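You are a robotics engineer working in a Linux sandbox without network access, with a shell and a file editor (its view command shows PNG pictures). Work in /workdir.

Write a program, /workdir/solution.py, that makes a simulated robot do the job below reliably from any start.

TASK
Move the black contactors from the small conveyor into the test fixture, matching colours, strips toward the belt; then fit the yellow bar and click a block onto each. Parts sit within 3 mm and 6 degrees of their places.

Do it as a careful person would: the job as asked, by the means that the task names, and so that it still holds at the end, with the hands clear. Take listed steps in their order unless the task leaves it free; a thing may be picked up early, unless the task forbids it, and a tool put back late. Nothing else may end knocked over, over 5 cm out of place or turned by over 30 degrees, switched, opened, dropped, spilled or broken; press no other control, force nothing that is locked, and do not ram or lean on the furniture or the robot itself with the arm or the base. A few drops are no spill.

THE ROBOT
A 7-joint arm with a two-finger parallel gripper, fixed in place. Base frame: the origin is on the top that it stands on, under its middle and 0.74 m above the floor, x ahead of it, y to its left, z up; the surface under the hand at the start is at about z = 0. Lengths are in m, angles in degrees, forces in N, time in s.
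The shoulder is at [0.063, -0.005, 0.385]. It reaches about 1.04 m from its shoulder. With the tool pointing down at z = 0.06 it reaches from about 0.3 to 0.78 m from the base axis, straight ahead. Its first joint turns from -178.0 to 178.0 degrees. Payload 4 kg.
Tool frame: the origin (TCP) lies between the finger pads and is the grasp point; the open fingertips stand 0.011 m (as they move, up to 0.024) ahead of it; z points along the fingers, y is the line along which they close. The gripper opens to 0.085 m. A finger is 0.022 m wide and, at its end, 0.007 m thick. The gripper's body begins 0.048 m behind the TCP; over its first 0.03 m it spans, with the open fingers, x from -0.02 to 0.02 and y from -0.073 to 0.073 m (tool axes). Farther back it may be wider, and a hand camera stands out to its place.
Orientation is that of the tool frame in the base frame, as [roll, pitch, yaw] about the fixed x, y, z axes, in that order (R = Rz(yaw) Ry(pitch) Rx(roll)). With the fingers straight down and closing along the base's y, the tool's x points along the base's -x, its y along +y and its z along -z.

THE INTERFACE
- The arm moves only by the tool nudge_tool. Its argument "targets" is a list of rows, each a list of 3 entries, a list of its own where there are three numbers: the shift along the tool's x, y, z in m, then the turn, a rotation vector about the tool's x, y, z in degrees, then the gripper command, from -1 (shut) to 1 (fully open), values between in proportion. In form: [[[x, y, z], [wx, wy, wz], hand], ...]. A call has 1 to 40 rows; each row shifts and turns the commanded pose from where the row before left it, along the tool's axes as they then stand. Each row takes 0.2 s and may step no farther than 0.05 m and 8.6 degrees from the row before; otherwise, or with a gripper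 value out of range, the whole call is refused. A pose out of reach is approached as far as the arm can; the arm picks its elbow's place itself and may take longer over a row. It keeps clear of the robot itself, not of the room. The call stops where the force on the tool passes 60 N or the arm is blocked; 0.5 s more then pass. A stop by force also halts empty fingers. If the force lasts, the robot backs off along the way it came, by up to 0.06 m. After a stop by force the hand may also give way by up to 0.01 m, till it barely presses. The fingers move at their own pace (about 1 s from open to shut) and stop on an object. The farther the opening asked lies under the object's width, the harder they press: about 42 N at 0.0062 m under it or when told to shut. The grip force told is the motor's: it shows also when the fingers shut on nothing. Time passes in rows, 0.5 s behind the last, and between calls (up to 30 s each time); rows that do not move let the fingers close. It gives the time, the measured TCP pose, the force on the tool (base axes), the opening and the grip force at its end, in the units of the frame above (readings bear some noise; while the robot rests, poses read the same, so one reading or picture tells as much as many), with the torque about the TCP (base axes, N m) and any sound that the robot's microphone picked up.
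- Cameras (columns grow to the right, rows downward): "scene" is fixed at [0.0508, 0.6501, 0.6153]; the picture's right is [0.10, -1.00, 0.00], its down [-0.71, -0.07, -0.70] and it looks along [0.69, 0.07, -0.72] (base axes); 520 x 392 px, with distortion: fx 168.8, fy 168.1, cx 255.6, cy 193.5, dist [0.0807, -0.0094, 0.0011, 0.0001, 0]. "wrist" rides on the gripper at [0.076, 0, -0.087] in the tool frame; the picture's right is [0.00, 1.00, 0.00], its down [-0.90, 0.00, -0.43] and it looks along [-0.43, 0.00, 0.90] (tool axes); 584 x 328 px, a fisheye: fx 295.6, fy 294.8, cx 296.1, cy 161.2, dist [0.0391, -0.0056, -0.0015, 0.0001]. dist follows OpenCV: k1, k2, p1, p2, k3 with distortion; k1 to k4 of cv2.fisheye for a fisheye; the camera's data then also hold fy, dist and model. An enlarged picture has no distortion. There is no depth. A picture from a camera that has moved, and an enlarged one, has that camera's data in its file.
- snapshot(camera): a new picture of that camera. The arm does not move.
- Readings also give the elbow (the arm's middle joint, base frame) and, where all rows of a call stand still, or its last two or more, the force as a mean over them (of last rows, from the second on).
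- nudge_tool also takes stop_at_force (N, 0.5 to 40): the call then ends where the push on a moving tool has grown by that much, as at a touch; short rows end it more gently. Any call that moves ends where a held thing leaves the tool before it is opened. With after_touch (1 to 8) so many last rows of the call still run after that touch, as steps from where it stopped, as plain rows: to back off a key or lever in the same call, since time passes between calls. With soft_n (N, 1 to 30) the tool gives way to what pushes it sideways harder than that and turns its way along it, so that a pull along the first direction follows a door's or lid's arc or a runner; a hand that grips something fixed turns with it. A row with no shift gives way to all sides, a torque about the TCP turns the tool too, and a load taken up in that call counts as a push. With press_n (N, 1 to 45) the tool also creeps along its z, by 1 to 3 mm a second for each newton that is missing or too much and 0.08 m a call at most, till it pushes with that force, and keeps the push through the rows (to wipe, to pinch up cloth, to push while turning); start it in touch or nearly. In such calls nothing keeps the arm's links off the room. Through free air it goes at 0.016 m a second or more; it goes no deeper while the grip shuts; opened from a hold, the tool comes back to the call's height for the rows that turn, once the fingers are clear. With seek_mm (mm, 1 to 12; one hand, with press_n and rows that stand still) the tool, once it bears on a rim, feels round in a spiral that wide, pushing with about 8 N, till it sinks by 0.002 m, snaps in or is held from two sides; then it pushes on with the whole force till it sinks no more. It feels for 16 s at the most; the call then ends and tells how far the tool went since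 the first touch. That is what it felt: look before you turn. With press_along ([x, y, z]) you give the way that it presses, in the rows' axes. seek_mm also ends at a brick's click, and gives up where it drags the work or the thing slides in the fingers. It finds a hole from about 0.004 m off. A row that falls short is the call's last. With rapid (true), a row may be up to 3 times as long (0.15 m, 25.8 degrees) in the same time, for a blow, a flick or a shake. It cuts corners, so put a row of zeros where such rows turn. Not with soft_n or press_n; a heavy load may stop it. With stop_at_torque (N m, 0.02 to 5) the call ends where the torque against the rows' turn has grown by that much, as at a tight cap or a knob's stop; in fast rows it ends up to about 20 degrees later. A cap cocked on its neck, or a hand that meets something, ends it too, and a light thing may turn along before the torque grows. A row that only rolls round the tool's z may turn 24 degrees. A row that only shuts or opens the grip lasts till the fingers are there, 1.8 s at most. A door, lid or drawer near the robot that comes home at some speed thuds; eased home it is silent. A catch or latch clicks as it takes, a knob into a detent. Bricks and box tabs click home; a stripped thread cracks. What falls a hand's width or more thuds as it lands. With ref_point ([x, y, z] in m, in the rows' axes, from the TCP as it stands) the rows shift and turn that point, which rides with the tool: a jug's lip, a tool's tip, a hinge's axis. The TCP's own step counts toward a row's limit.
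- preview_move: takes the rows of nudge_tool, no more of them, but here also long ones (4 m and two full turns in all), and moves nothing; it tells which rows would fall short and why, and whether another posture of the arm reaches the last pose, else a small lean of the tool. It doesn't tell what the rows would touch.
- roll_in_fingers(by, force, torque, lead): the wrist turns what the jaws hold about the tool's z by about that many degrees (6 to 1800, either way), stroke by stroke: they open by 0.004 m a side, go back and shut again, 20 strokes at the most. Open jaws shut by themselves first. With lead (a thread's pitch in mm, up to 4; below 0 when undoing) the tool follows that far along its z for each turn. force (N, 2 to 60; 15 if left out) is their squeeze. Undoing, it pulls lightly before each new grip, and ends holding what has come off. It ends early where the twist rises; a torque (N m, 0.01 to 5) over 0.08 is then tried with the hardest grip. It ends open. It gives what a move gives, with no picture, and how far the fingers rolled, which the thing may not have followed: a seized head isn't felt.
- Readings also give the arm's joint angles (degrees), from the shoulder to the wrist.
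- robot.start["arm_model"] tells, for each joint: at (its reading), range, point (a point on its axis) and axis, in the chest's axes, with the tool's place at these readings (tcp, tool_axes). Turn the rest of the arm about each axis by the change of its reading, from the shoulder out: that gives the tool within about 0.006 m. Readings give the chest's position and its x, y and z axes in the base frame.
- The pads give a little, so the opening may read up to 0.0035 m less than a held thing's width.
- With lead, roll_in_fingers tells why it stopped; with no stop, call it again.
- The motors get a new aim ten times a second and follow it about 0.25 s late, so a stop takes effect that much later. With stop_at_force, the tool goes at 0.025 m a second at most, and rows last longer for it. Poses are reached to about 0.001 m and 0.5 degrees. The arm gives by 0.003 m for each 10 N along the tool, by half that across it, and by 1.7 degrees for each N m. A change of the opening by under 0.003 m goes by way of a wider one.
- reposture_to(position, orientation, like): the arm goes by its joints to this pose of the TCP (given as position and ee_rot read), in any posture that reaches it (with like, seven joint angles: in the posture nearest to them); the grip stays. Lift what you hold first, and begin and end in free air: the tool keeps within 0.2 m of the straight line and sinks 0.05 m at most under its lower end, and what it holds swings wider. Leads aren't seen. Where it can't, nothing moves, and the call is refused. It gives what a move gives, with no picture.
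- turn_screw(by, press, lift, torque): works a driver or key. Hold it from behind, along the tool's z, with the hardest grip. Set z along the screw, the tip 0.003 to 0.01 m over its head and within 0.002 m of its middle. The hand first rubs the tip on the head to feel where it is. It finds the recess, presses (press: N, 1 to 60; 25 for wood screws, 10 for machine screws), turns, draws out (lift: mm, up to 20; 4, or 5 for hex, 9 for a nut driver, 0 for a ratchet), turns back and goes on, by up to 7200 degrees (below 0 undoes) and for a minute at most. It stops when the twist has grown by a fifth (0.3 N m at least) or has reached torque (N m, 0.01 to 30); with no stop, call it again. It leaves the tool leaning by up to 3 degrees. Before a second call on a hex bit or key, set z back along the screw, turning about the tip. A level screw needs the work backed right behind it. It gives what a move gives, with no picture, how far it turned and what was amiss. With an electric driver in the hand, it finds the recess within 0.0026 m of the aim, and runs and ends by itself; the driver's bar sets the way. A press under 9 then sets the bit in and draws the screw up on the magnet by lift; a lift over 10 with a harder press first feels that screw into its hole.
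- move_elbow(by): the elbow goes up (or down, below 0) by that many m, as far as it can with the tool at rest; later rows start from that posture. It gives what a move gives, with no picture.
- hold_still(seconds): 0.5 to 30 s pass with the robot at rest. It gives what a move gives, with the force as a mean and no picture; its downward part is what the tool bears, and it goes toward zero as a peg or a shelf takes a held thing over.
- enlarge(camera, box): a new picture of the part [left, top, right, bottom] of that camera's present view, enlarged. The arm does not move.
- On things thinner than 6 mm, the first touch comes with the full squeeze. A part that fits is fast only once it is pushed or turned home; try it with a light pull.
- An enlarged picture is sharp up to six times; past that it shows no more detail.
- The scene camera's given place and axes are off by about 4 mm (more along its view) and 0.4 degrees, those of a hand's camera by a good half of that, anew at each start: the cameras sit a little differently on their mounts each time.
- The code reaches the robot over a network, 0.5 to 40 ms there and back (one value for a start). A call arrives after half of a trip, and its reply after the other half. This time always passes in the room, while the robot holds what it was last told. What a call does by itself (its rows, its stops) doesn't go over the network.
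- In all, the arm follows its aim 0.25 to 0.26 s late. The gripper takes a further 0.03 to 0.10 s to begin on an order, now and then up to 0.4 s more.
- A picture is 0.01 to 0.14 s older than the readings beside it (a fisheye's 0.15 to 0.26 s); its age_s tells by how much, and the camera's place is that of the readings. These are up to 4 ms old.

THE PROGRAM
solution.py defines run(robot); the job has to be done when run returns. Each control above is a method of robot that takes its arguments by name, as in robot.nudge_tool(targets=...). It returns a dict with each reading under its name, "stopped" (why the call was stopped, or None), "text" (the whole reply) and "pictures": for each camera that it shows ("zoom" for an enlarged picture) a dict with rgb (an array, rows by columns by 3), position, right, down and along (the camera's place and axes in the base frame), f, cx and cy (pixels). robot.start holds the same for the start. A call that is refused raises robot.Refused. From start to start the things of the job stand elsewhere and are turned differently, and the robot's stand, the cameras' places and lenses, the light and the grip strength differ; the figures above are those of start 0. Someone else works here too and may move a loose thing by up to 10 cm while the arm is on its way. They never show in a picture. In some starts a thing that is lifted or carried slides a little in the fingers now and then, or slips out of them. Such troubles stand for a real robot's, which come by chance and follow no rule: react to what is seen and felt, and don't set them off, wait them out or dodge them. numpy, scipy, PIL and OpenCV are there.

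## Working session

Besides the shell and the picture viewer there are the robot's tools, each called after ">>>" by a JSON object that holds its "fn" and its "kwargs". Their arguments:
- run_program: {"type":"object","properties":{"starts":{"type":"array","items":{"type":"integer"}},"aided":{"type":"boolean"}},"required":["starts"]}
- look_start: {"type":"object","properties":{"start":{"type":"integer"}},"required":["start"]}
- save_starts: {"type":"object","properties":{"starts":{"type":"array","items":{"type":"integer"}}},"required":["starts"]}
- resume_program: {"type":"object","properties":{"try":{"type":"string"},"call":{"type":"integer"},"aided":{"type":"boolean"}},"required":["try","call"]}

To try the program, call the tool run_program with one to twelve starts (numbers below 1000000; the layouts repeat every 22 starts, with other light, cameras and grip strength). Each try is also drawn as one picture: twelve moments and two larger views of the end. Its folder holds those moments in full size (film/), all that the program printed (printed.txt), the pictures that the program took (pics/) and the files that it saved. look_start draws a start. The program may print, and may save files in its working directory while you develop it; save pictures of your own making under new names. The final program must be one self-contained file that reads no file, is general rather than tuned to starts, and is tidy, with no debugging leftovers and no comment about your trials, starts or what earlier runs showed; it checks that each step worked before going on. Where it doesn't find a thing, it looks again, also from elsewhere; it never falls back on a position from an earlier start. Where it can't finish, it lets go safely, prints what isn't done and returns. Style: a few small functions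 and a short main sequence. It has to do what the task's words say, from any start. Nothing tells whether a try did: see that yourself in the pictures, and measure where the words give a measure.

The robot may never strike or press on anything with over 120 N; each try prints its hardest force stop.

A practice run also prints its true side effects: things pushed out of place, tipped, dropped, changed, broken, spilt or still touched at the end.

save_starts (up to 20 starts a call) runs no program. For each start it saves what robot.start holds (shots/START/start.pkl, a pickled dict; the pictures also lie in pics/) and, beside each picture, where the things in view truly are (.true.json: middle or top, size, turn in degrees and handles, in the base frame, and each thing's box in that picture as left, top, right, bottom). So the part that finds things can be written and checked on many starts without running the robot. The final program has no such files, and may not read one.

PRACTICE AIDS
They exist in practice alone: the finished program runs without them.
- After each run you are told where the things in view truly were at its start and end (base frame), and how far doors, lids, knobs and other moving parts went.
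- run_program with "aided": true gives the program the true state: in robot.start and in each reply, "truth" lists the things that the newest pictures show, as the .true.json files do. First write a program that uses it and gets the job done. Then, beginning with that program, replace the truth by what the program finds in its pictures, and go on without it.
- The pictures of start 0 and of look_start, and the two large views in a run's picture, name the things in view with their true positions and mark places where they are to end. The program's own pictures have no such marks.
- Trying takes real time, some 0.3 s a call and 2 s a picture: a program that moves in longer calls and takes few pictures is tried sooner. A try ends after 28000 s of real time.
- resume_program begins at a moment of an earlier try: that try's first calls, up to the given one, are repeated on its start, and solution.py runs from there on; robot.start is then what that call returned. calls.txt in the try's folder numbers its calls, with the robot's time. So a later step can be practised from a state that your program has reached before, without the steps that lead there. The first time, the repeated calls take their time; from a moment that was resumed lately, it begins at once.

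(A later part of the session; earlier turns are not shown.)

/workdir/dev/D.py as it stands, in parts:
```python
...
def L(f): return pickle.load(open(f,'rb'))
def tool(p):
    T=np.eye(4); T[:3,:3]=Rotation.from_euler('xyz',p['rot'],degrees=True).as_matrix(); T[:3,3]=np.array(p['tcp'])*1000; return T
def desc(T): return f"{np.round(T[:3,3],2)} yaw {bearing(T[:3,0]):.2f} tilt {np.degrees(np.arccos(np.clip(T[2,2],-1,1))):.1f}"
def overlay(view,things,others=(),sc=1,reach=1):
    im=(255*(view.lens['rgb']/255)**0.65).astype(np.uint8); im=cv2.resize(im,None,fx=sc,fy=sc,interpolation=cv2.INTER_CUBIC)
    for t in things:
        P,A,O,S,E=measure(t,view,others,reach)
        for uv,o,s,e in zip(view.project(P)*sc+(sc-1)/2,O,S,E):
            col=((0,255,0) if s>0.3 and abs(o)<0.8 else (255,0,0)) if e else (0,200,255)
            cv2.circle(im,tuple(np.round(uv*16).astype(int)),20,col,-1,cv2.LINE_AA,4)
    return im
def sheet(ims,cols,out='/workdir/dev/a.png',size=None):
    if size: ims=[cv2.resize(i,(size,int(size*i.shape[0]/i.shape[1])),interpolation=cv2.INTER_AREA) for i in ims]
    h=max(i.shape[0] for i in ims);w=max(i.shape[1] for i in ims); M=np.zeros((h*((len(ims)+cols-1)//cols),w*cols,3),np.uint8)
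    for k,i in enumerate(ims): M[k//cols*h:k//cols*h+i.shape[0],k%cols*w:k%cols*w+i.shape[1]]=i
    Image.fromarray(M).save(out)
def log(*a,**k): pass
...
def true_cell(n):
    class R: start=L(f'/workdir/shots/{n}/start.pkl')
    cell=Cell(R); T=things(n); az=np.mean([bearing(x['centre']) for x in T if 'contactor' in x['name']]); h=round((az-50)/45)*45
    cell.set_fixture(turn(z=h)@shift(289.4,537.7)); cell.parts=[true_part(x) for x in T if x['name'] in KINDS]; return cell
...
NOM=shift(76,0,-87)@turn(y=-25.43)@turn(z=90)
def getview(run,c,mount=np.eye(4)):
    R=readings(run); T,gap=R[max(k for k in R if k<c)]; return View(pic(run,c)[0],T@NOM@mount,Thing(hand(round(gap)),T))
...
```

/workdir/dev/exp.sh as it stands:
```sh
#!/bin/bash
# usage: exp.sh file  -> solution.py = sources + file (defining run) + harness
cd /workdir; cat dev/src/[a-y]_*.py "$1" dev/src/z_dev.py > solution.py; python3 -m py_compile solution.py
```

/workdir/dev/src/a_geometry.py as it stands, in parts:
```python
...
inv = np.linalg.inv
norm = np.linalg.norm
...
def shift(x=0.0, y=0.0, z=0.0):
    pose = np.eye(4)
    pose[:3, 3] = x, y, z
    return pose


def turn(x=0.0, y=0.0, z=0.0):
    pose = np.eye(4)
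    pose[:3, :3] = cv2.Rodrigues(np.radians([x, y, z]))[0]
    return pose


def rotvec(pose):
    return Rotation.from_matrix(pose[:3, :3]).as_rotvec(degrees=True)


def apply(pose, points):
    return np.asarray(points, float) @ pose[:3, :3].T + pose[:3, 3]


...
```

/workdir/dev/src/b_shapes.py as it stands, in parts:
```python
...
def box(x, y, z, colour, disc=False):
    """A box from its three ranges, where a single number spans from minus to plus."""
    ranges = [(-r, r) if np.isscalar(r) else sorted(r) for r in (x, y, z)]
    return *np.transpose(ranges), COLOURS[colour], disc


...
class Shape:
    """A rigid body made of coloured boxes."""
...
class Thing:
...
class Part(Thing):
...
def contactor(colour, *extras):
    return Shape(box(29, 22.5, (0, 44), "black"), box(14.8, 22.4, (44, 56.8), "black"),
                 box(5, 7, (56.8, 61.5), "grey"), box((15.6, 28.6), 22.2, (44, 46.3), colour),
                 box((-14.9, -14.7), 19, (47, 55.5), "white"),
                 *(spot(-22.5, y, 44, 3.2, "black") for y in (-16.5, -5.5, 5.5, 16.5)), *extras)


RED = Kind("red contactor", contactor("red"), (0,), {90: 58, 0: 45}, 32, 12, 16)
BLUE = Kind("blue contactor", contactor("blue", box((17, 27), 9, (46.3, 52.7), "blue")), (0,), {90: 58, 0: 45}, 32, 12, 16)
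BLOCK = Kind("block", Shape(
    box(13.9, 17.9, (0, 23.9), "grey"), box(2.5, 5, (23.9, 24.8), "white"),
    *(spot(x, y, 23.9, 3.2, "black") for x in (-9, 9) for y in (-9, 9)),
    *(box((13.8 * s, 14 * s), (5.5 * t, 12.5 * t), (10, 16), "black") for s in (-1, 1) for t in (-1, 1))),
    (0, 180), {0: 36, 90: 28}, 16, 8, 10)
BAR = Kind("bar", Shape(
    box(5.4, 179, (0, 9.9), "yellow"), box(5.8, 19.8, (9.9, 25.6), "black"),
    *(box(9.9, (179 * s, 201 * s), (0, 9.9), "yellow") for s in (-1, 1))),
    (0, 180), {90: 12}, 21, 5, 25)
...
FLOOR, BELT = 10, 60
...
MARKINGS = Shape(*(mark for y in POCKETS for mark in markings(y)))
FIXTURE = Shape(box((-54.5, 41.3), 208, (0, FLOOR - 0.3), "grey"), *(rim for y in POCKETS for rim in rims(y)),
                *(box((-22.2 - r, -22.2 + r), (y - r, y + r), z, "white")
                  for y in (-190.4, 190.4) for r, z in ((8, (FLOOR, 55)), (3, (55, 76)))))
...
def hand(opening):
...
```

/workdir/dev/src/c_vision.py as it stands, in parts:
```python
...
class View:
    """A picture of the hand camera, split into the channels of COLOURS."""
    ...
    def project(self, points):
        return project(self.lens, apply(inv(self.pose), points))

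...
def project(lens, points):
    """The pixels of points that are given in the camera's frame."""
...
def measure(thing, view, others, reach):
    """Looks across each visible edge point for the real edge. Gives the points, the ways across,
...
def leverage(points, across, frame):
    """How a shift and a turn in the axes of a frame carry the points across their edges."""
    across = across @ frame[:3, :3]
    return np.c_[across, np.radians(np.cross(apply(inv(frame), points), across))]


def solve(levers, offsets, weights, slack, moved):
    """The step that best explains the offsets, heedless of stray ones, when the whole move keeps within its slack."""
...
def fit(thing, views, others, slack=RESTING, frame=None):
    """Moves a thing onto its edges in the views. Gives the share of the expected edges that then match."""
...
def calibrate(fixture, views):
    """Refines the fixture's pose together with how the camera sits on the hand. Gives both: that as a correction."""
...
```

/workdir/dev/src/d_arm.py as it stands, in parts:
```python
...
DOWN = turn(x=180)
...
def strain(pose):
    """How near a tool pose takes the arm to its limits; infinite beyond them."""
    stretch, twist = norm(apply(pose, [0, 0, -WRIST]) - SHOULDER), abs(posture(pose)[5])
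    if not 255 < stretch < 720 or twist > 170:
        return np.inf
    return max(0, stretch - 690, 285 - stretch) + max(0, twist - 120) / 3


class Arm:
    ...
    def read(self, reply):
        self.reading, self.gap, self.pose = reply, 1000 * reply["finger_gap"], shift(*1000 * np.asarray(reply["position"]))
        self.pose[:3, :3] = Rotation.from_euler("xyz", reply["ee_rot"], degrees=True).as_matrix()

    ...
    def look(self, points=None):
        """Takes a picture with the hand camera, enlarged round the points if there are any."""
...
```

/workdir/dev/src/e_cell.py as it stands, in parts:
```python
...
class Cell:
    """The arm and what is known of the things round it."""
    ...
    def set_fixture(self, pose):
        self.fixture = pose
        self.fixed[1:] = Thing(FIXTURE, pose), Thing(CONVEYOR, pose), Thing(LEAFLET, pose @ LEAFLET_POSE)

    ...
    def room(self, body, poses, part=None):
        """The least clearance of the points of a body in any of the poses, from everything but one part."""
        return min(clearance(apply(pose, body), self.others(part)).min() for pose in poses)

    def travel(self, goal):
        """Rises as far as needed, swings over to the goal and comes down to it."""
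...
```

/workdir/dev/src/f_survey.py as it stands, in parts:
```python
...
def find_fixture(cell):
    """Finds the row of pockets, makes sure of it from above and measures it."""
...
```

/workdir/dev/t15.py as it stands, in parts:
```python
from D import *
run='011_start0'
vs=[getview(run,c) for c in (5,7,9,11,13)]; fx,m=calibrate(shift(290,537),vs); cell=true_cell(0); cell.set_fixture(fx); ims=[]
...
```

View /workdir/dev/a.png

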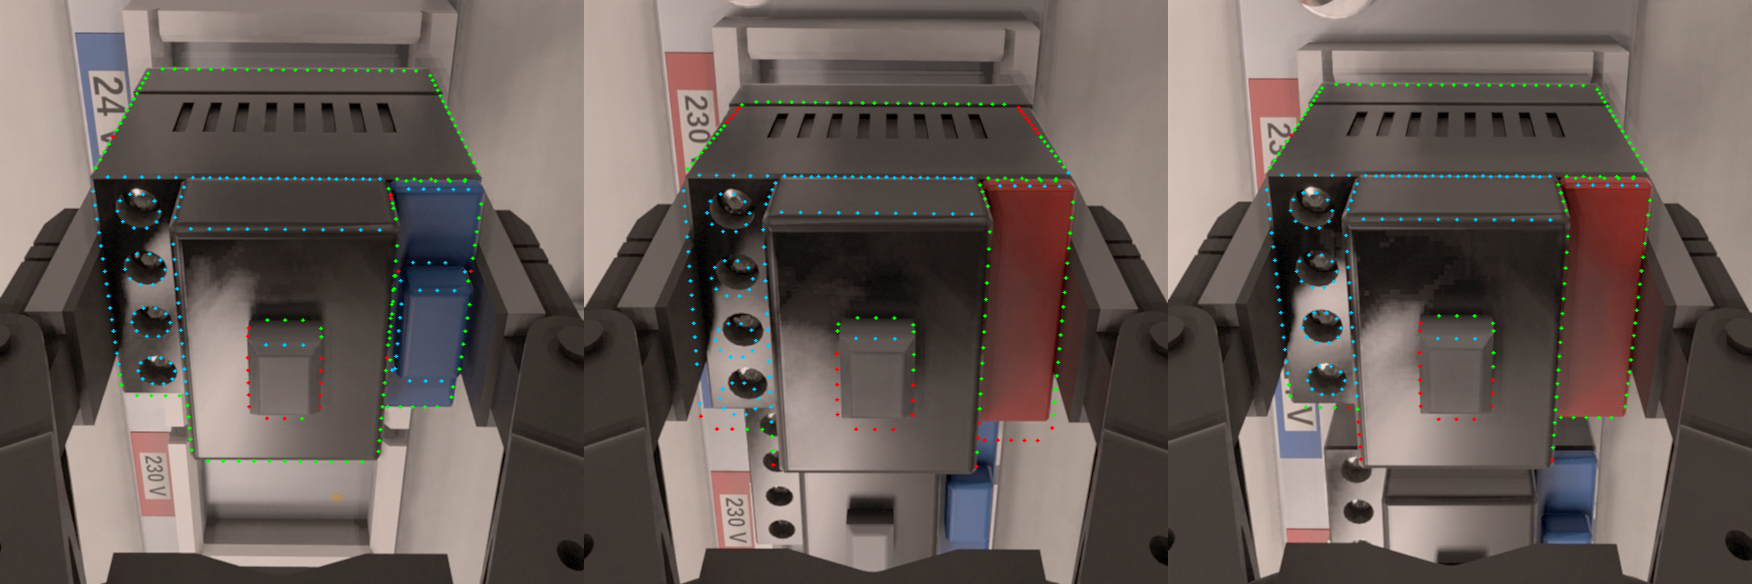

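```bash
cd /workdir; cat > dev/e1.py <<'E'

def run(robot):
    cell = Cell(robot); arm = cell.arm
    find_fixture(cell); F = cell.fixture; log('fx', F)
    for y, d, facing, lx, ly in ((0, 230, 0, 0, 0), (105, 140, -30, 0, 0), (70, 60, -90, 0, 0), (70, 60, -180, 0, 0), (-70, 60, -250, 0, 0), (-70, 60, -30, 0, 0),
                         (0, 90, -90, 35, 0), (-70, 90, -90, -25, 0), (-70, 90, -90, 0, -35), (-70, 90, -180, 0, -30), (-70, 90, 0, 0, -35), (0, 120, -240, 30, 0)):
        pose = F @ shift(-15, y, FLOOR) @ turn(lx, ly) @ turn(z=facing + 180) @ DOWN @ shift(z=-d)
        log(y, d, facing, strain(pose), cell.room(hand(85).skin, [pose]))
        if strain(pose) == np.inf: continue
        cell.parts = [Part(RED, F @ shift(130, k, BELT)) for k in range(-200, 200, 50)]
        if cell.room(hand(85).skin, [pose]) < 12: continue
        cell.travel(pose); half = 170 if d > 200 else 90
        arm.look(apply(F, list(itertools.product((-55, 25), (y - half, y + half), [FLOOR]))))
E
dev/exp.sh dev/e1.py
cat > dev/t16.py <<'E'
from D import *
run='011_start0'
vs=[getview(run,c) for c in (5,7,9,11,13)]; fx,m=calibrate(shift(290,537),vs); cell=true_cell(0); cell.set_fixture(fx)
v=getview(run,32,m); p=Part(BLUE,shift(290,608.6,37)); fit(p,[v],cell.fixed,(10,1,10,.3,10,.5),v.hand.pose@shift(z=12))
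xs=np.arange(-32,32,0.1); zs=np.arange(50,-6,-0.1); G=np.stack(np.meshgrid(xs,[22.5],zs,indexing='ij'),-1)[:,0].transpose(1,0,2)
uv=v.project(apply(p.pose,G)).astype(np.float32); im=cv2.remap((255*(v.lens['rgb']/255)**0.6).astype(np.uint8),uv,None,cv2.INTER_CUBIC)
for z in range(0,50,5): cv2.putText(im,str(z),(0,int((50-z)*10)+4),0,0.4,(255,0,255)); im[int((50-z)*10),20:45]=(255,0,255)
for x in range(-30,31,5): cv2.putText(im,str(x),(int((x+32)*10)-10,552),0,0.4,(255,0,255)); im[515:540,int((x+32)*10)]=(255,0,255)
sheet([im],1)
E
python3 dev/t16.py
```

```text
(no output)
```

>>> {"fn": "run_program", "kwargs": {"starts": [0,2], "aided": true}}

```text
start 0: the program ran to its end; ended at 82 s after 28 calls; force stops 0; side effects: none; picture: runs/013_start0/film.png
truly, at the start (base frame, m): low volt contactor middle [0.42, 0.341, 0.091], turned -89.0 degrees; mini contactor middle [0.42, 0.423, 0.091], turned -91.0 degrees; low volt contactor middle [0.421, 0.496, 0.091], turned 96.0 degrees; mini contactor middle [0.424, 0.567, 0.091], turned -89.0 degrees; mini contactor middle [0.419, 0.705, 0.091], turned 87.0 degrees; clamping bar middle [0.147, 0.511, 0.013], turned -86.0 degrees; auxiliary block middle [0.213, 0.33, 0.012], turned -56.0 degrees; auxiliary block middle [0.219, 0.249, 0.012], turned -83.0 degrees; auxiliary block middle [0.36, 0.262, 0.012], turned 9.0 degrees; auxiliary block middle [0.303, 0.181, 0.012], turned -93.0 degrees; auxiliary block middle [0.286, 0.255, 0.012], turned -67.0 degrees; leaflet middle [0.587, 0.531, 0.243], turned -92.0 degrees
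truly, at the end (base frame, m): low volt contactor middle [0.42, 0.341, 0.091], turned -89.0 degrees; mini contactor middle [0.42, 0.423, 0.091], turned -91.0 degrees; low volt contactor middle [0.421, 0.496, 0.091], turned 96.0 degrees; mini contactor middle [0.424, 0.567, 0.091], turned -89.0 degrees; mini contactor middle [0.419, 0.705, 0.091], turned 87.0 degrees; clamping bar middle [0.147, 0.511, 0.013], turned -86.0 degrees; auxiliary block middle [0.213, 0.33, 0.012], turned -56.0 degrees; auxiliary block middle [0.219, 0.249, 0.012], turned -83.0 degrees; auxiliary block middle [0.303, 0.181, 0.012], turned -93.0 degrees; auxiliary block middle [0.286, 0.255, 0.012], turned -67.0 degrees; leaflet middle [0.587, 0.531, 0.243], turned -92.0 degrees

start 2: the program ran to its end; ended at 81 s after 28 calls; force stops 0; side effects: none; picture: runs/013_start2/film.png
truly, at the start (base frame, m): low volt contactor middle [0.538, -0.056, 0.091], turned -134.0 degrees; mini contactor middle [0.593, -0.002, 0.091], turned -129.0 degrees; low volt contactor middle [0.649, 0.056, 0.091], turned 39.0 degrees; mini contactor middle [0.712, 0.118, 0.091], turned -134.0 degrees; mini contactor middle [0.772, 0.18, 0.091], turned 47.0 degrees; clamping bar middle [0.499, 0.236, 0.013], turned -135.0 degrees; auxiliary block middle [0.332, 0.143, 0.012], turned -122.0 degrees; auxiliary block middle [0.224, 0.038, 0.012], turned -125.0 degrees; auxiliary block middle [0.402, -0.03, 0.012], turned -76.0 degrees; auxiliary block middle [0.369, 0.03, 0.012], turned -132.0 degrees; auxiliary block middle [0.344, -0.11, 0.012], turned -133.0 degrees
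truly, at the end (base frame, m): low volt contactor middle [0.538, -0.056, 0.091], turned -134.0 degrees; mini contactor middle [0.593, -0.002, 0.091], turned -129.0 degrees; low volt contactor middle [0.649, 0.056, 0.091], turned 39.0 degrees; mini contactor middle [0.712, 0.118, 0.091], turned -134.0 degrees; mini contactor middle [0.772, 0.18, 0.091], turned 47.0 degrees; clamping bar middle [0.499, 0.236, 0.013], turned -135.0 degrees; auxiliary block middle [0.332, 0.143, 0.012], turned -122.0 degrees; auxiliary block middle [0.224, 0.038, 0.012], turned -125.0 degrees; auxiliary block middle [0.402, -0.03, 0.012], turned -76.0 degrees; auxiliary block middle [0.369, 0.03, 0.012], turned -132.0 degrees; auxiliary block middle [0.344, -0.11, 0.012], turned -133.0 degrees; leaflet middle [0.788, -0.037, 0.243], turned -134.0 degrees
```

View /workdir/dev/a.png

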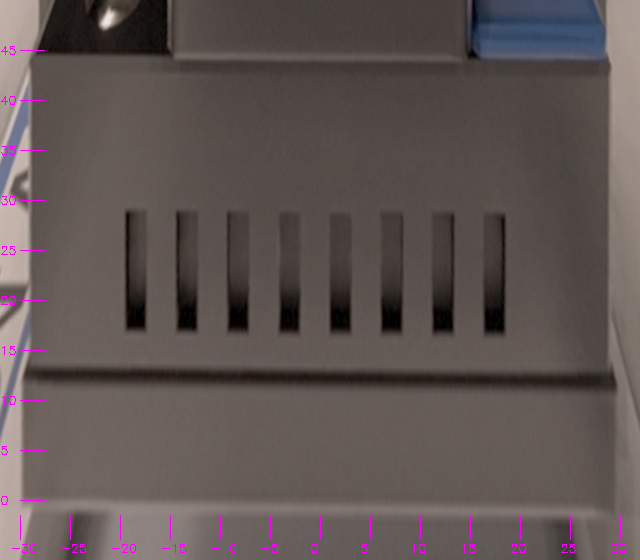

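```bash
cd /workdir; cat > dev/t17.py <<'E'
from D import *
for run,F0 in (('013_start0',shift(290,538)),('013_start2',turn(z=-45)@shift(290,538))):
    cs=sorted(int(f[-7:-4]) for f in glob.glob(f'runs/{run}/v*.pkl'))[2:]
    for sel in (cs,cs[:6],[cs[i] for i in (0,2,3,4,5)]):
        vs=[getview(run,c) for c in sel]; fx,m=calibrate(F0,vs); print(run,len(sel),desc(inv(F0)@fx),m[:3,3],rotvec(m))
    vs=[getview(run,c) for c in cs]; fx,m=calibrate(F0,vs)
    # joint: mount, fixture xy yaw, z of label / white / dots
    A=[];b=[];W=[]
    for v in vs:
        P,ac,o,s,e=measure(Thing(MARKINGS,fx),v,[Thing(FIXTURE,fx)],0.8); Lc=apply(inv(fx),P); dot=Lc[:,0]>0; white=(Lc[:,2]>10.25)
        lv=leverage(P,ac,fx); A.append(np.c_[lv[:,[0,1,5]],lv[:,2]*(~dot&~white),lv[:,2]*white,lv[:,2]*dot,-leverage(P,ac,v.pose)]); b.append(o); W.append(10*s*e)
        print('   view rms',np.sqrt(np.average(o**2,weights=s*e)).round(2),end='')
    st=solve(np.vstack(A),np.concatenate(b),np.concatenate(W),np.array([9]*6+[3]*3+[.4]*3),np.zeros(12)); print('\n',st)
E
python3 dev/t17.py
```

```text
013_start0 12 [0.1  0.13 0.07] yaw -0.02 tilt 0.1 [0.83 2.44 2.51] [-0.09  0.09 -0.17]
013_start0 6 [0.06 0.1  0.  ] yaw -0.07 tilt 0.0 [0.86 2.34 2.56] [-0.11  0.08 -0.14]
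013_start0 5 [0.11 0.08 0.  ] yaw -0.15 tilt 0.0 [1.1  2.17 2.57] [-0.14  0.01 -0.07]
   view rms 0.24   view rms 0.16   view rms 0.18   view rms 0.2   view rms 0.18   view rms 0.19   view rms 0.17   view rms 0.14   view rms 0.16   view rms 0.17   view rms 0.17   view rms 0.18
 [-0.01 -0.02 -0.02  0.17  0.29  0.11  0.05  0.1  -0.13  0.   -0.01  0.02]
013_start2 12 [0.45 0.02 0.04] yaw 0.04 tilt 0.1 [ 1.05 -0.18  0.88] [ 0.03 -0.08  0.16]
013_start2 6 [0.37 0.08 0.  ] yaw 0.01 tilt 0.0 [ 1.   -0.21  0.87] [ 0.04 -0.09  0.2 ]
013_start2 5 [0.35 0.13 0.  ] yaw 0.04 tilt 0.0 [ 0.92 -0.13  0.86] [ 0.06 -0.07  0.17]
   view rms 0.2   view rms 0.16   view rms 0.15   view rms 0.21   view rms 0.19   view rms 0.15   view rms 0.18   view rms 0.15   view rms 0.12   view rms 0.18   view rms 0.16   view rms 0.16
 [-0.   -0.02 -0.01  0.12  0.19 -0.    0.05  0.07 -0.07  0.01 -0.01  0.01]
```

```bash
cd /workdir; python3 - <<'E'
p='dev/src/b_shapes.py'; s=open(p).read()
s=s.replace('''    return Shape(box(29, 22.5, (0, 44), "black"), box(14.8''','''    return Shape(box(29, 22.5, (0, 12), "black"), box(28.4, 22, (12, 44), "black"), box(14.8''')
s=s.replace('''box(14.8, 22.4, (44, 56.8), "black"),''','''box(14.8, 22, (44, 56.8), "black"),''').replace('box((15.6, 28.6), 22.2,','box((15.6, 28.4), 21.9,')
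open(p,'w').write(s)
E
cat > dev/t18.py <<'E'
from D import *
M=shift(0.85,2.45,2.45)@turn(-0.09,0.09,-0.17); cell=true_cell(0); cell.set_fixture(shift(290.1,538.1))
def V(n):
    p=L(f'runs/006_start0/{n}.pkl'); return View(p,tool(p)@NOM@M,Thing(hand(85),tool(p)))
def refine(part,vs):
    others=[o for o in cell.others() if norm(o.middle-part.middle)>15]
    q=fit(part,vs,others); print(part.kind.name,desc(part.pose),round(q,2)); G={}
    P0,D0=part.shape.edges
    for v in vs:
        P,A,O,S,E=measure(part,v,others,1.2); Lc=apply(inv(part.pose),P); A=A@part.pose[:3,:3]
        for l,a,o,s,e in zip(Lc,A,O,S,E):
            d=D0[norm(P0-l,axis=1).argmin()]
            if np.abs(d).max()<0.999: continue
            ax=np.abs(d).argmax(); key=tuple('*' if i==ax else round(l[i],1) for i in range(3)); G.setdefault(key,[]).append((a,o,s,e))
    for k,g in sorted(G.items(),key=lambda kv:str(kv[0])):
        A,O,S,E=map(np.array,zip(*g))
        if S.sum()<7: continue
        x=np.linalg.solve((A.T*S)@A+0.3*np.eye(3),(A.T*S)@O); r=np.sqrt(np.average((O-A@x)**2,weights=S))
        if norm(x)>0.25: print('   ',k,'->',x.round(1),'n',len(S),'s %.2f e %.1f r %.2f'%(S.mean(),E.mean(),r))
    return [overlay(v,[part],others) for v in vs]
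Y=(0,90,180,270); ims=[]
ims+=refine(Part(BLUE,shift(420,341,60)@turn(z=1)),[V(f'c1_{y}') for y in Y])
ims+=refine(Part(RED,shift(420,423,60)@turn(z=-1)),[V(f'c2_{y}') for y in Y])
refine(Part(BLOCK,shift(219,249,0)@turn(z=7)),[V(f'b_{y}') for y in Y])
refine(Part(BAR,shift(147,511,0)@turn(z=4)),[V(f'h_{y}') for y in Y]+[V(f'e_{y}') for y in Y])
sheet(ims,4,size=470)
E
python3 dev/t18.py | sed 's/np.float64//g'
```

```text
blue contactor [419.78 341.14  60.  ] yaw 0.89 tilt 0.0 0.86
    ('*', (-21.9), (46.3)) -> [-0.  -0.5 -0.8] n 14 s 1.00 e 0.7 r 0.25
    ('*', (-22.0), (12.0)) -> [-0.   0.3  0.1] n 21 s 0.98 e 0.0 r 0.45
    ('*', (-22.0), (44.0)) -> [ 0.  -0.3 -0.5] n 43 s 0.91 e 0.2 r 0.30
    ('*', (-22.0), (56.8)) -> [ 0.  -0.1 -0.6] n 44 s 0.83 e 0.4 r 0.39
    ('*', (-22.5), (12.0)) -> [-0.   0.3  0.1] n 22 s 0.93 e 0.0 r 0.21
    ('*', (-7.0), (61.5)) -> [ 0.   0.  -0.6] n 12 s 0.77 e 0.8 r 0.15
    ('*', (21.9), (46.3)) -> [-0.   0.4 -0.6] n 14 s 0.86 e 0.7 r 0.29
    ('*', (22.0), (56.8)) -> [-0.  -0.  -0.3] n 44 s 1.00 e 0.2 r 0.43
    ('*', (7.0), (61.5)) -> [-0.   0.  -0.7] n 12 s 0.75 e 0.8 r 0.08
    ((-14.8), '*', (44.0)) -> [0.5 0.  0.2] n 16 s 1.00 e 0.0 r 0.10
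    ((-14.8), '*', (47.0)) -> [-0.5 -0.  -0.2] n 14 s 1.00 e 1.0 r 0.03
    ((-14.8), '*', (56.8)) -> [-0.2  0.  -0.8] n 64 s 0.96 e 0.2 r 0.34
    ((-19.3), '*', (44.0)) -> [ 0.5  0.  -0.5] n 12 s 1.00 e 0.0 r 0.12
    ((-25.7), '*', (44.0)) -> [ 0.7 -0.   0.7] n 16 s 1.00 e 0.0 r 0.12
    ((-28.4), '*', (12.0)) -> [0.5 0.  0.2] n 16 s 1.00 e 0.0 r 0.28
    ((-28.4), '*', (44.0)) -> [-0.4 -0.   0.3] n 64 s 0.94 e 0.8 r 0.08
    ((-28.4), (-22.0), '*') -> [-0.4  0.4 -0. ] n 24 s 1.00 e 0.1 r 0.26
    ((-29.0), '*', (12.0)) -> [0.2 0.  0.1] n 17 s 0.47 e 0.0 r 0.35
    ((-5.0), '*', (61.5)) -> [ 0.2  0.  -0.7] n 20 s 0.79 e 0.8 r 0.15
    ((14.8), '*', (56.8)) -> [ 0.2 -0.   0.3] n 64 s 0.71 e 0.7 r 0.42
    ((14.8), (-22.0), '*') -> [ 0.3  0.1 -0. ] n 8 s 1.00 e 0.5 r 0.22
    ((14.8), (22.0), '*') -> [ 0.5 -0.1 -0. ] n 8 s 1.00 e 0.5 r 0.08
    ((15.6), '*', (46.3)) -> [ 0.1 -0.   0.4] n 25 s 0.74 e 1.0 r 0.09
    ((17.0), '*', (46.3)) -> [-0.9  0.   0.1] n 12 s 1.00 e 0.0 r 0.24
    ((27.0), '*', (52.7)) -> [0.2 0.  0.4] n 24 s 1.00 e 0.8 r 0.42
    ((28.4), '*', (12.0)) -> [-0.4 -0.   0.1] n 16 s 1.00 e 0.0 r 0.56
    ((28.4), '*', (44.0)) -> [-0.3  0.   0.1] n 32 s 1.00 e 1.0 r 0.04
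    ((28.4), '*', (46.3)) -> [ 0.1 -0.   0.5] n 56 s 1.00 e 0.7 r 0.41
    ((28.4), (-22.0), '*') -> [ 0.3  0.2 -0. ] n 24 s 1.00 e 0.0 r 0.31
    ((28.4), (22.0), '*') -> [ 0.3 -0.4  0. ] n 24 s 0.98 e 0.0 r 0.29
    ((29.0), '*', (12.0)) -> [-0.4  0.   0.1] n 17 s 0.94 e 0.0 r 0.63
    ((5.0), '*', (61.5)) -> [ 0.   0.  -0.4] n 20 s 1.00 e 0.8 r 0.07
red contactor [419.7  423.05  60.  ] yaw -1.70 tilt 0.0 0.84
    ('*', (-21.9), (46.3)) -> [ 0.  -0.5 -0.6] n 14 s 1.00 e 0.7 r 0.33
    ('*', (-22.5), (12.0)) -> [-0.   0.5  0.2] n 22 s 0.81 e 0.0 r 0.14
    ('*', (-7.0), (61.5)) -> [ 0.   0.1 -0.4] n 12 s 0.77 e 0.8 r 0.13
    ('*', (21.9), (46.3)) -> [-0.   0.4 -0.3] n 14 s 0.86 e 0.7 r 0.31
    ('*', (7.0), (61.5)) -> [ 0.  -0.  -0.5] n 12 s 0.75 e 0.8 r 0.05
    ((-14.8), '*', (44.0)) -> [ 0.4 -0.   0.2] n 16 s 1.00 e 0.0 r 0.08
    ((-14.8), '*', (47.0)) -> [-0.6 -0.  -0.2] n 14 s 1.00 e 1.0 r 0.04
    ((-14.8), '*', (55.5)) -> [-0.3 -0.  -0.1] n 14 s 1.00 e 1.0 r 0.05
    ((-14.8), '*', (56.8)) -> [-0.2  0.  -1. ] n 64 s 0.98 e 0.2 r 0.37
    ((-19.3), '*', (44.0)) -> [ 0.4  0.  -0.8] n 9 s 1.00 e 0.0 r 0.17
    ((-25.7), '*', (44.0)) -> [ 0.7 -0.   0.3] n 16 s 1.00 e 0.0 r 0.09
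    ((-28.4), '*', (12.0)) -> [0.4 0.  0.1] n 16 s 1.00 e 0.0 r 0.28
    ((-28.4), '*', (44.0)) -> [-0.5 -0.   0.3] n 64 s 0.80 e 0.8 r 0.26
    ((-29.0), '*', (12.0)) -> [ 0.8 -0.   0.2] n 17 s 0.76 e 0.0 r 0.32
    ((-5.0), '*', (61.5)) -> [ 0.1  0.  -0.7] n 20 s 0.75 e 0.8 r 0.07
    ((14.8), '*', (56.8)) -> [-0.1 -0.   1.1] n 64 s 1.00 e 0.7 r 0.44
    ((14.8), (-22.0), '*') -> [ 0.3 -0.  -0. ] n 8 s 1.00 e 0.5 r 0.10
    ((14.8), (22.0), '*') -> [ 0.5 -0.   0. ] n 8 s 1.00 e 0.5 r 0.22
    ((28.4), '*', (44.0)) -> [-0.2  0.   0.1] n 32 s 1.00 e 1.0 r 0.07
    ((28.4), '*', (46.3)) -> [-0.1  0.   0.8] n 64 s 1.00 e 0.8 r 0.20
    ((28.4), (22.0), '*') -> [ 0.5 -0.3 -0. ] n 24 s 0.99 e 0.0 r 0.31
    ((29.0), '*', (12.0)) -> [-0.5  0.   0.1] n 17 s 0.94 e 0.0 r 0.56
    ((5.0), '*', (61.5)) -> [ 0.1  0.  -0.6] n 20 s 1.00 e 0.8 r 0.05
block [218.79 249.17  -0.  ] yaw 7.23 tilt 0.0 0.75
    ('*', (17.9), (0.0)) -> [-0.   0.4 -0.1] n 10 s 1.00 e 1.0 r 0.03
    ('*', (17.9), (23.9)) -> [-0.   0.   0.8] n 40 s 0.63 e 0.8 r 0.35
    ((-12.2), '*', (24.0)) -> [ 0.3 -0.   0.8] n 8 s 1.00 e 1.0 r 0.26
    ((-13.9), '*', (0.0)) -> [-0.3  0.  -0.1] n 13 s 1.00 e 1.0 r 0.04
    ((-13.9), '*', (23.9)) -> [-0.3  0.  -0.1] n 52 s 0.45 e 0.8 r 0.23
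    ((-13.9), (-17.9), '*') -> [0.2 0.5 0. ] n 18 s 0.83 e 1.0 r 0.31
    ((-13.9), (17.9), '*') -> [0.5 0.9 0. ] n 18 s 0.85 e 1.0 r 0.16
    ((13.9), '*', (0.0)) -> [ 0.6  0.  -0.2] n 13 s 1.00 e 1.0 r 0.06
    ((13.9), '*', (23.9)) -> [ 0.2 -0.   0.6] n 52 s 0.89 e 0.8 r 0.48
    ((13.9), (-17.9), '*') -> [0.5 0.1 0. ] n 18 s 1.00 e 1.0 r 0.19
    ((13.9), (17.9), '*') -> [ 1.  -1.1 -0. ] n 18 s 0.97 e 1.0 r 0.22
    ((2.5), '*', (24.4)) -> [-0.3  0.   0.2] n 12 s 1.00 e 1.0 r 0.06
bar [146.97 511.07   0.  ] yaw 3.80 tilt 0.0 0.81
    ('*', (-179.0), (9.9)) -> [ 0.   0.2 -0.3] n 44 s 1.00 e 0.1 r 0.24
    ('*', (-19.8), (25.6)) -> [-0.  -0.1  0.3] n 16 s 1.00 e 0.8 r 0.59
    ('*', (-201.0), (9.9)) -> [-0.  -0.2 -0.3] n 28 s 0.98 e 0.8 r 0.14
    ('*', (19.8), (25.6)) -> [ 0.  -0.2 -1. ] n 16 s 1.00 e 0.8 r 0.22
    ((-5.4), '*', (0.0)) -> [-0.2 -0.   1. ] n 27 s 1.00 e 1.0 r 0.14
    ((-5.4), '*', (9.9)) -> [-0.1  0.   0.4] n 39 s 0.96 e 0.8 r 0.28
    ((-5.8), '*', (25.6)) -> [ 0.1 -0.  -1.1] n 60 s 1.00 e 0.8 r 0.12
    ((-5.8), '*', (9.9)) -> [ 0.3 -0.   0.9] n 30 s 0.97 e 1.0 r 0.06
    ((-5.8), (-19.8), '*') -> [ 0.6  0.4 -0. ] n 12 s 0.92 e 1.0 r 0.32
    ((-5.8), (19.8), '*') -> [ 0.5 -0.6 -0. ] n 18 s 0.83 e 1.0 r 0.43
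    ((-9.9), '*', (0.0)) -> [0.4 0.  0.1] n 8 s 1.00 e 1.0 r 0.02
    ((-9.9), '*', (9.9)) -> [ 0.1  0.  -0.4] n 32 s 0.98 e 0.8 r 0.11
    ((5.4), '*', (0.0)) -> [-0.2 -0.   1.2] n 22 s 1.00 e 1.0 r 0.21
    ((5.4), '*', (9.9)) -> [-0.3  0.   0.4] n 39 s 0.99 e 0.8 r 0.28
    ((5.8), '*', (25.6)) -> [-0.7  0.  -1.1] n 60 s 1.00 e 0.8 r 0.13
    ((5.8), (-19.8), '*') -> [ 0.6  0.3 -0. ] n 12 s 0.80 e 1.0 r 0.14
    ((5.8), (19.8), '*') -> [ 0.8 -0.4  0. ] n 12 s 0.69 e 1.0 r 0.20
```

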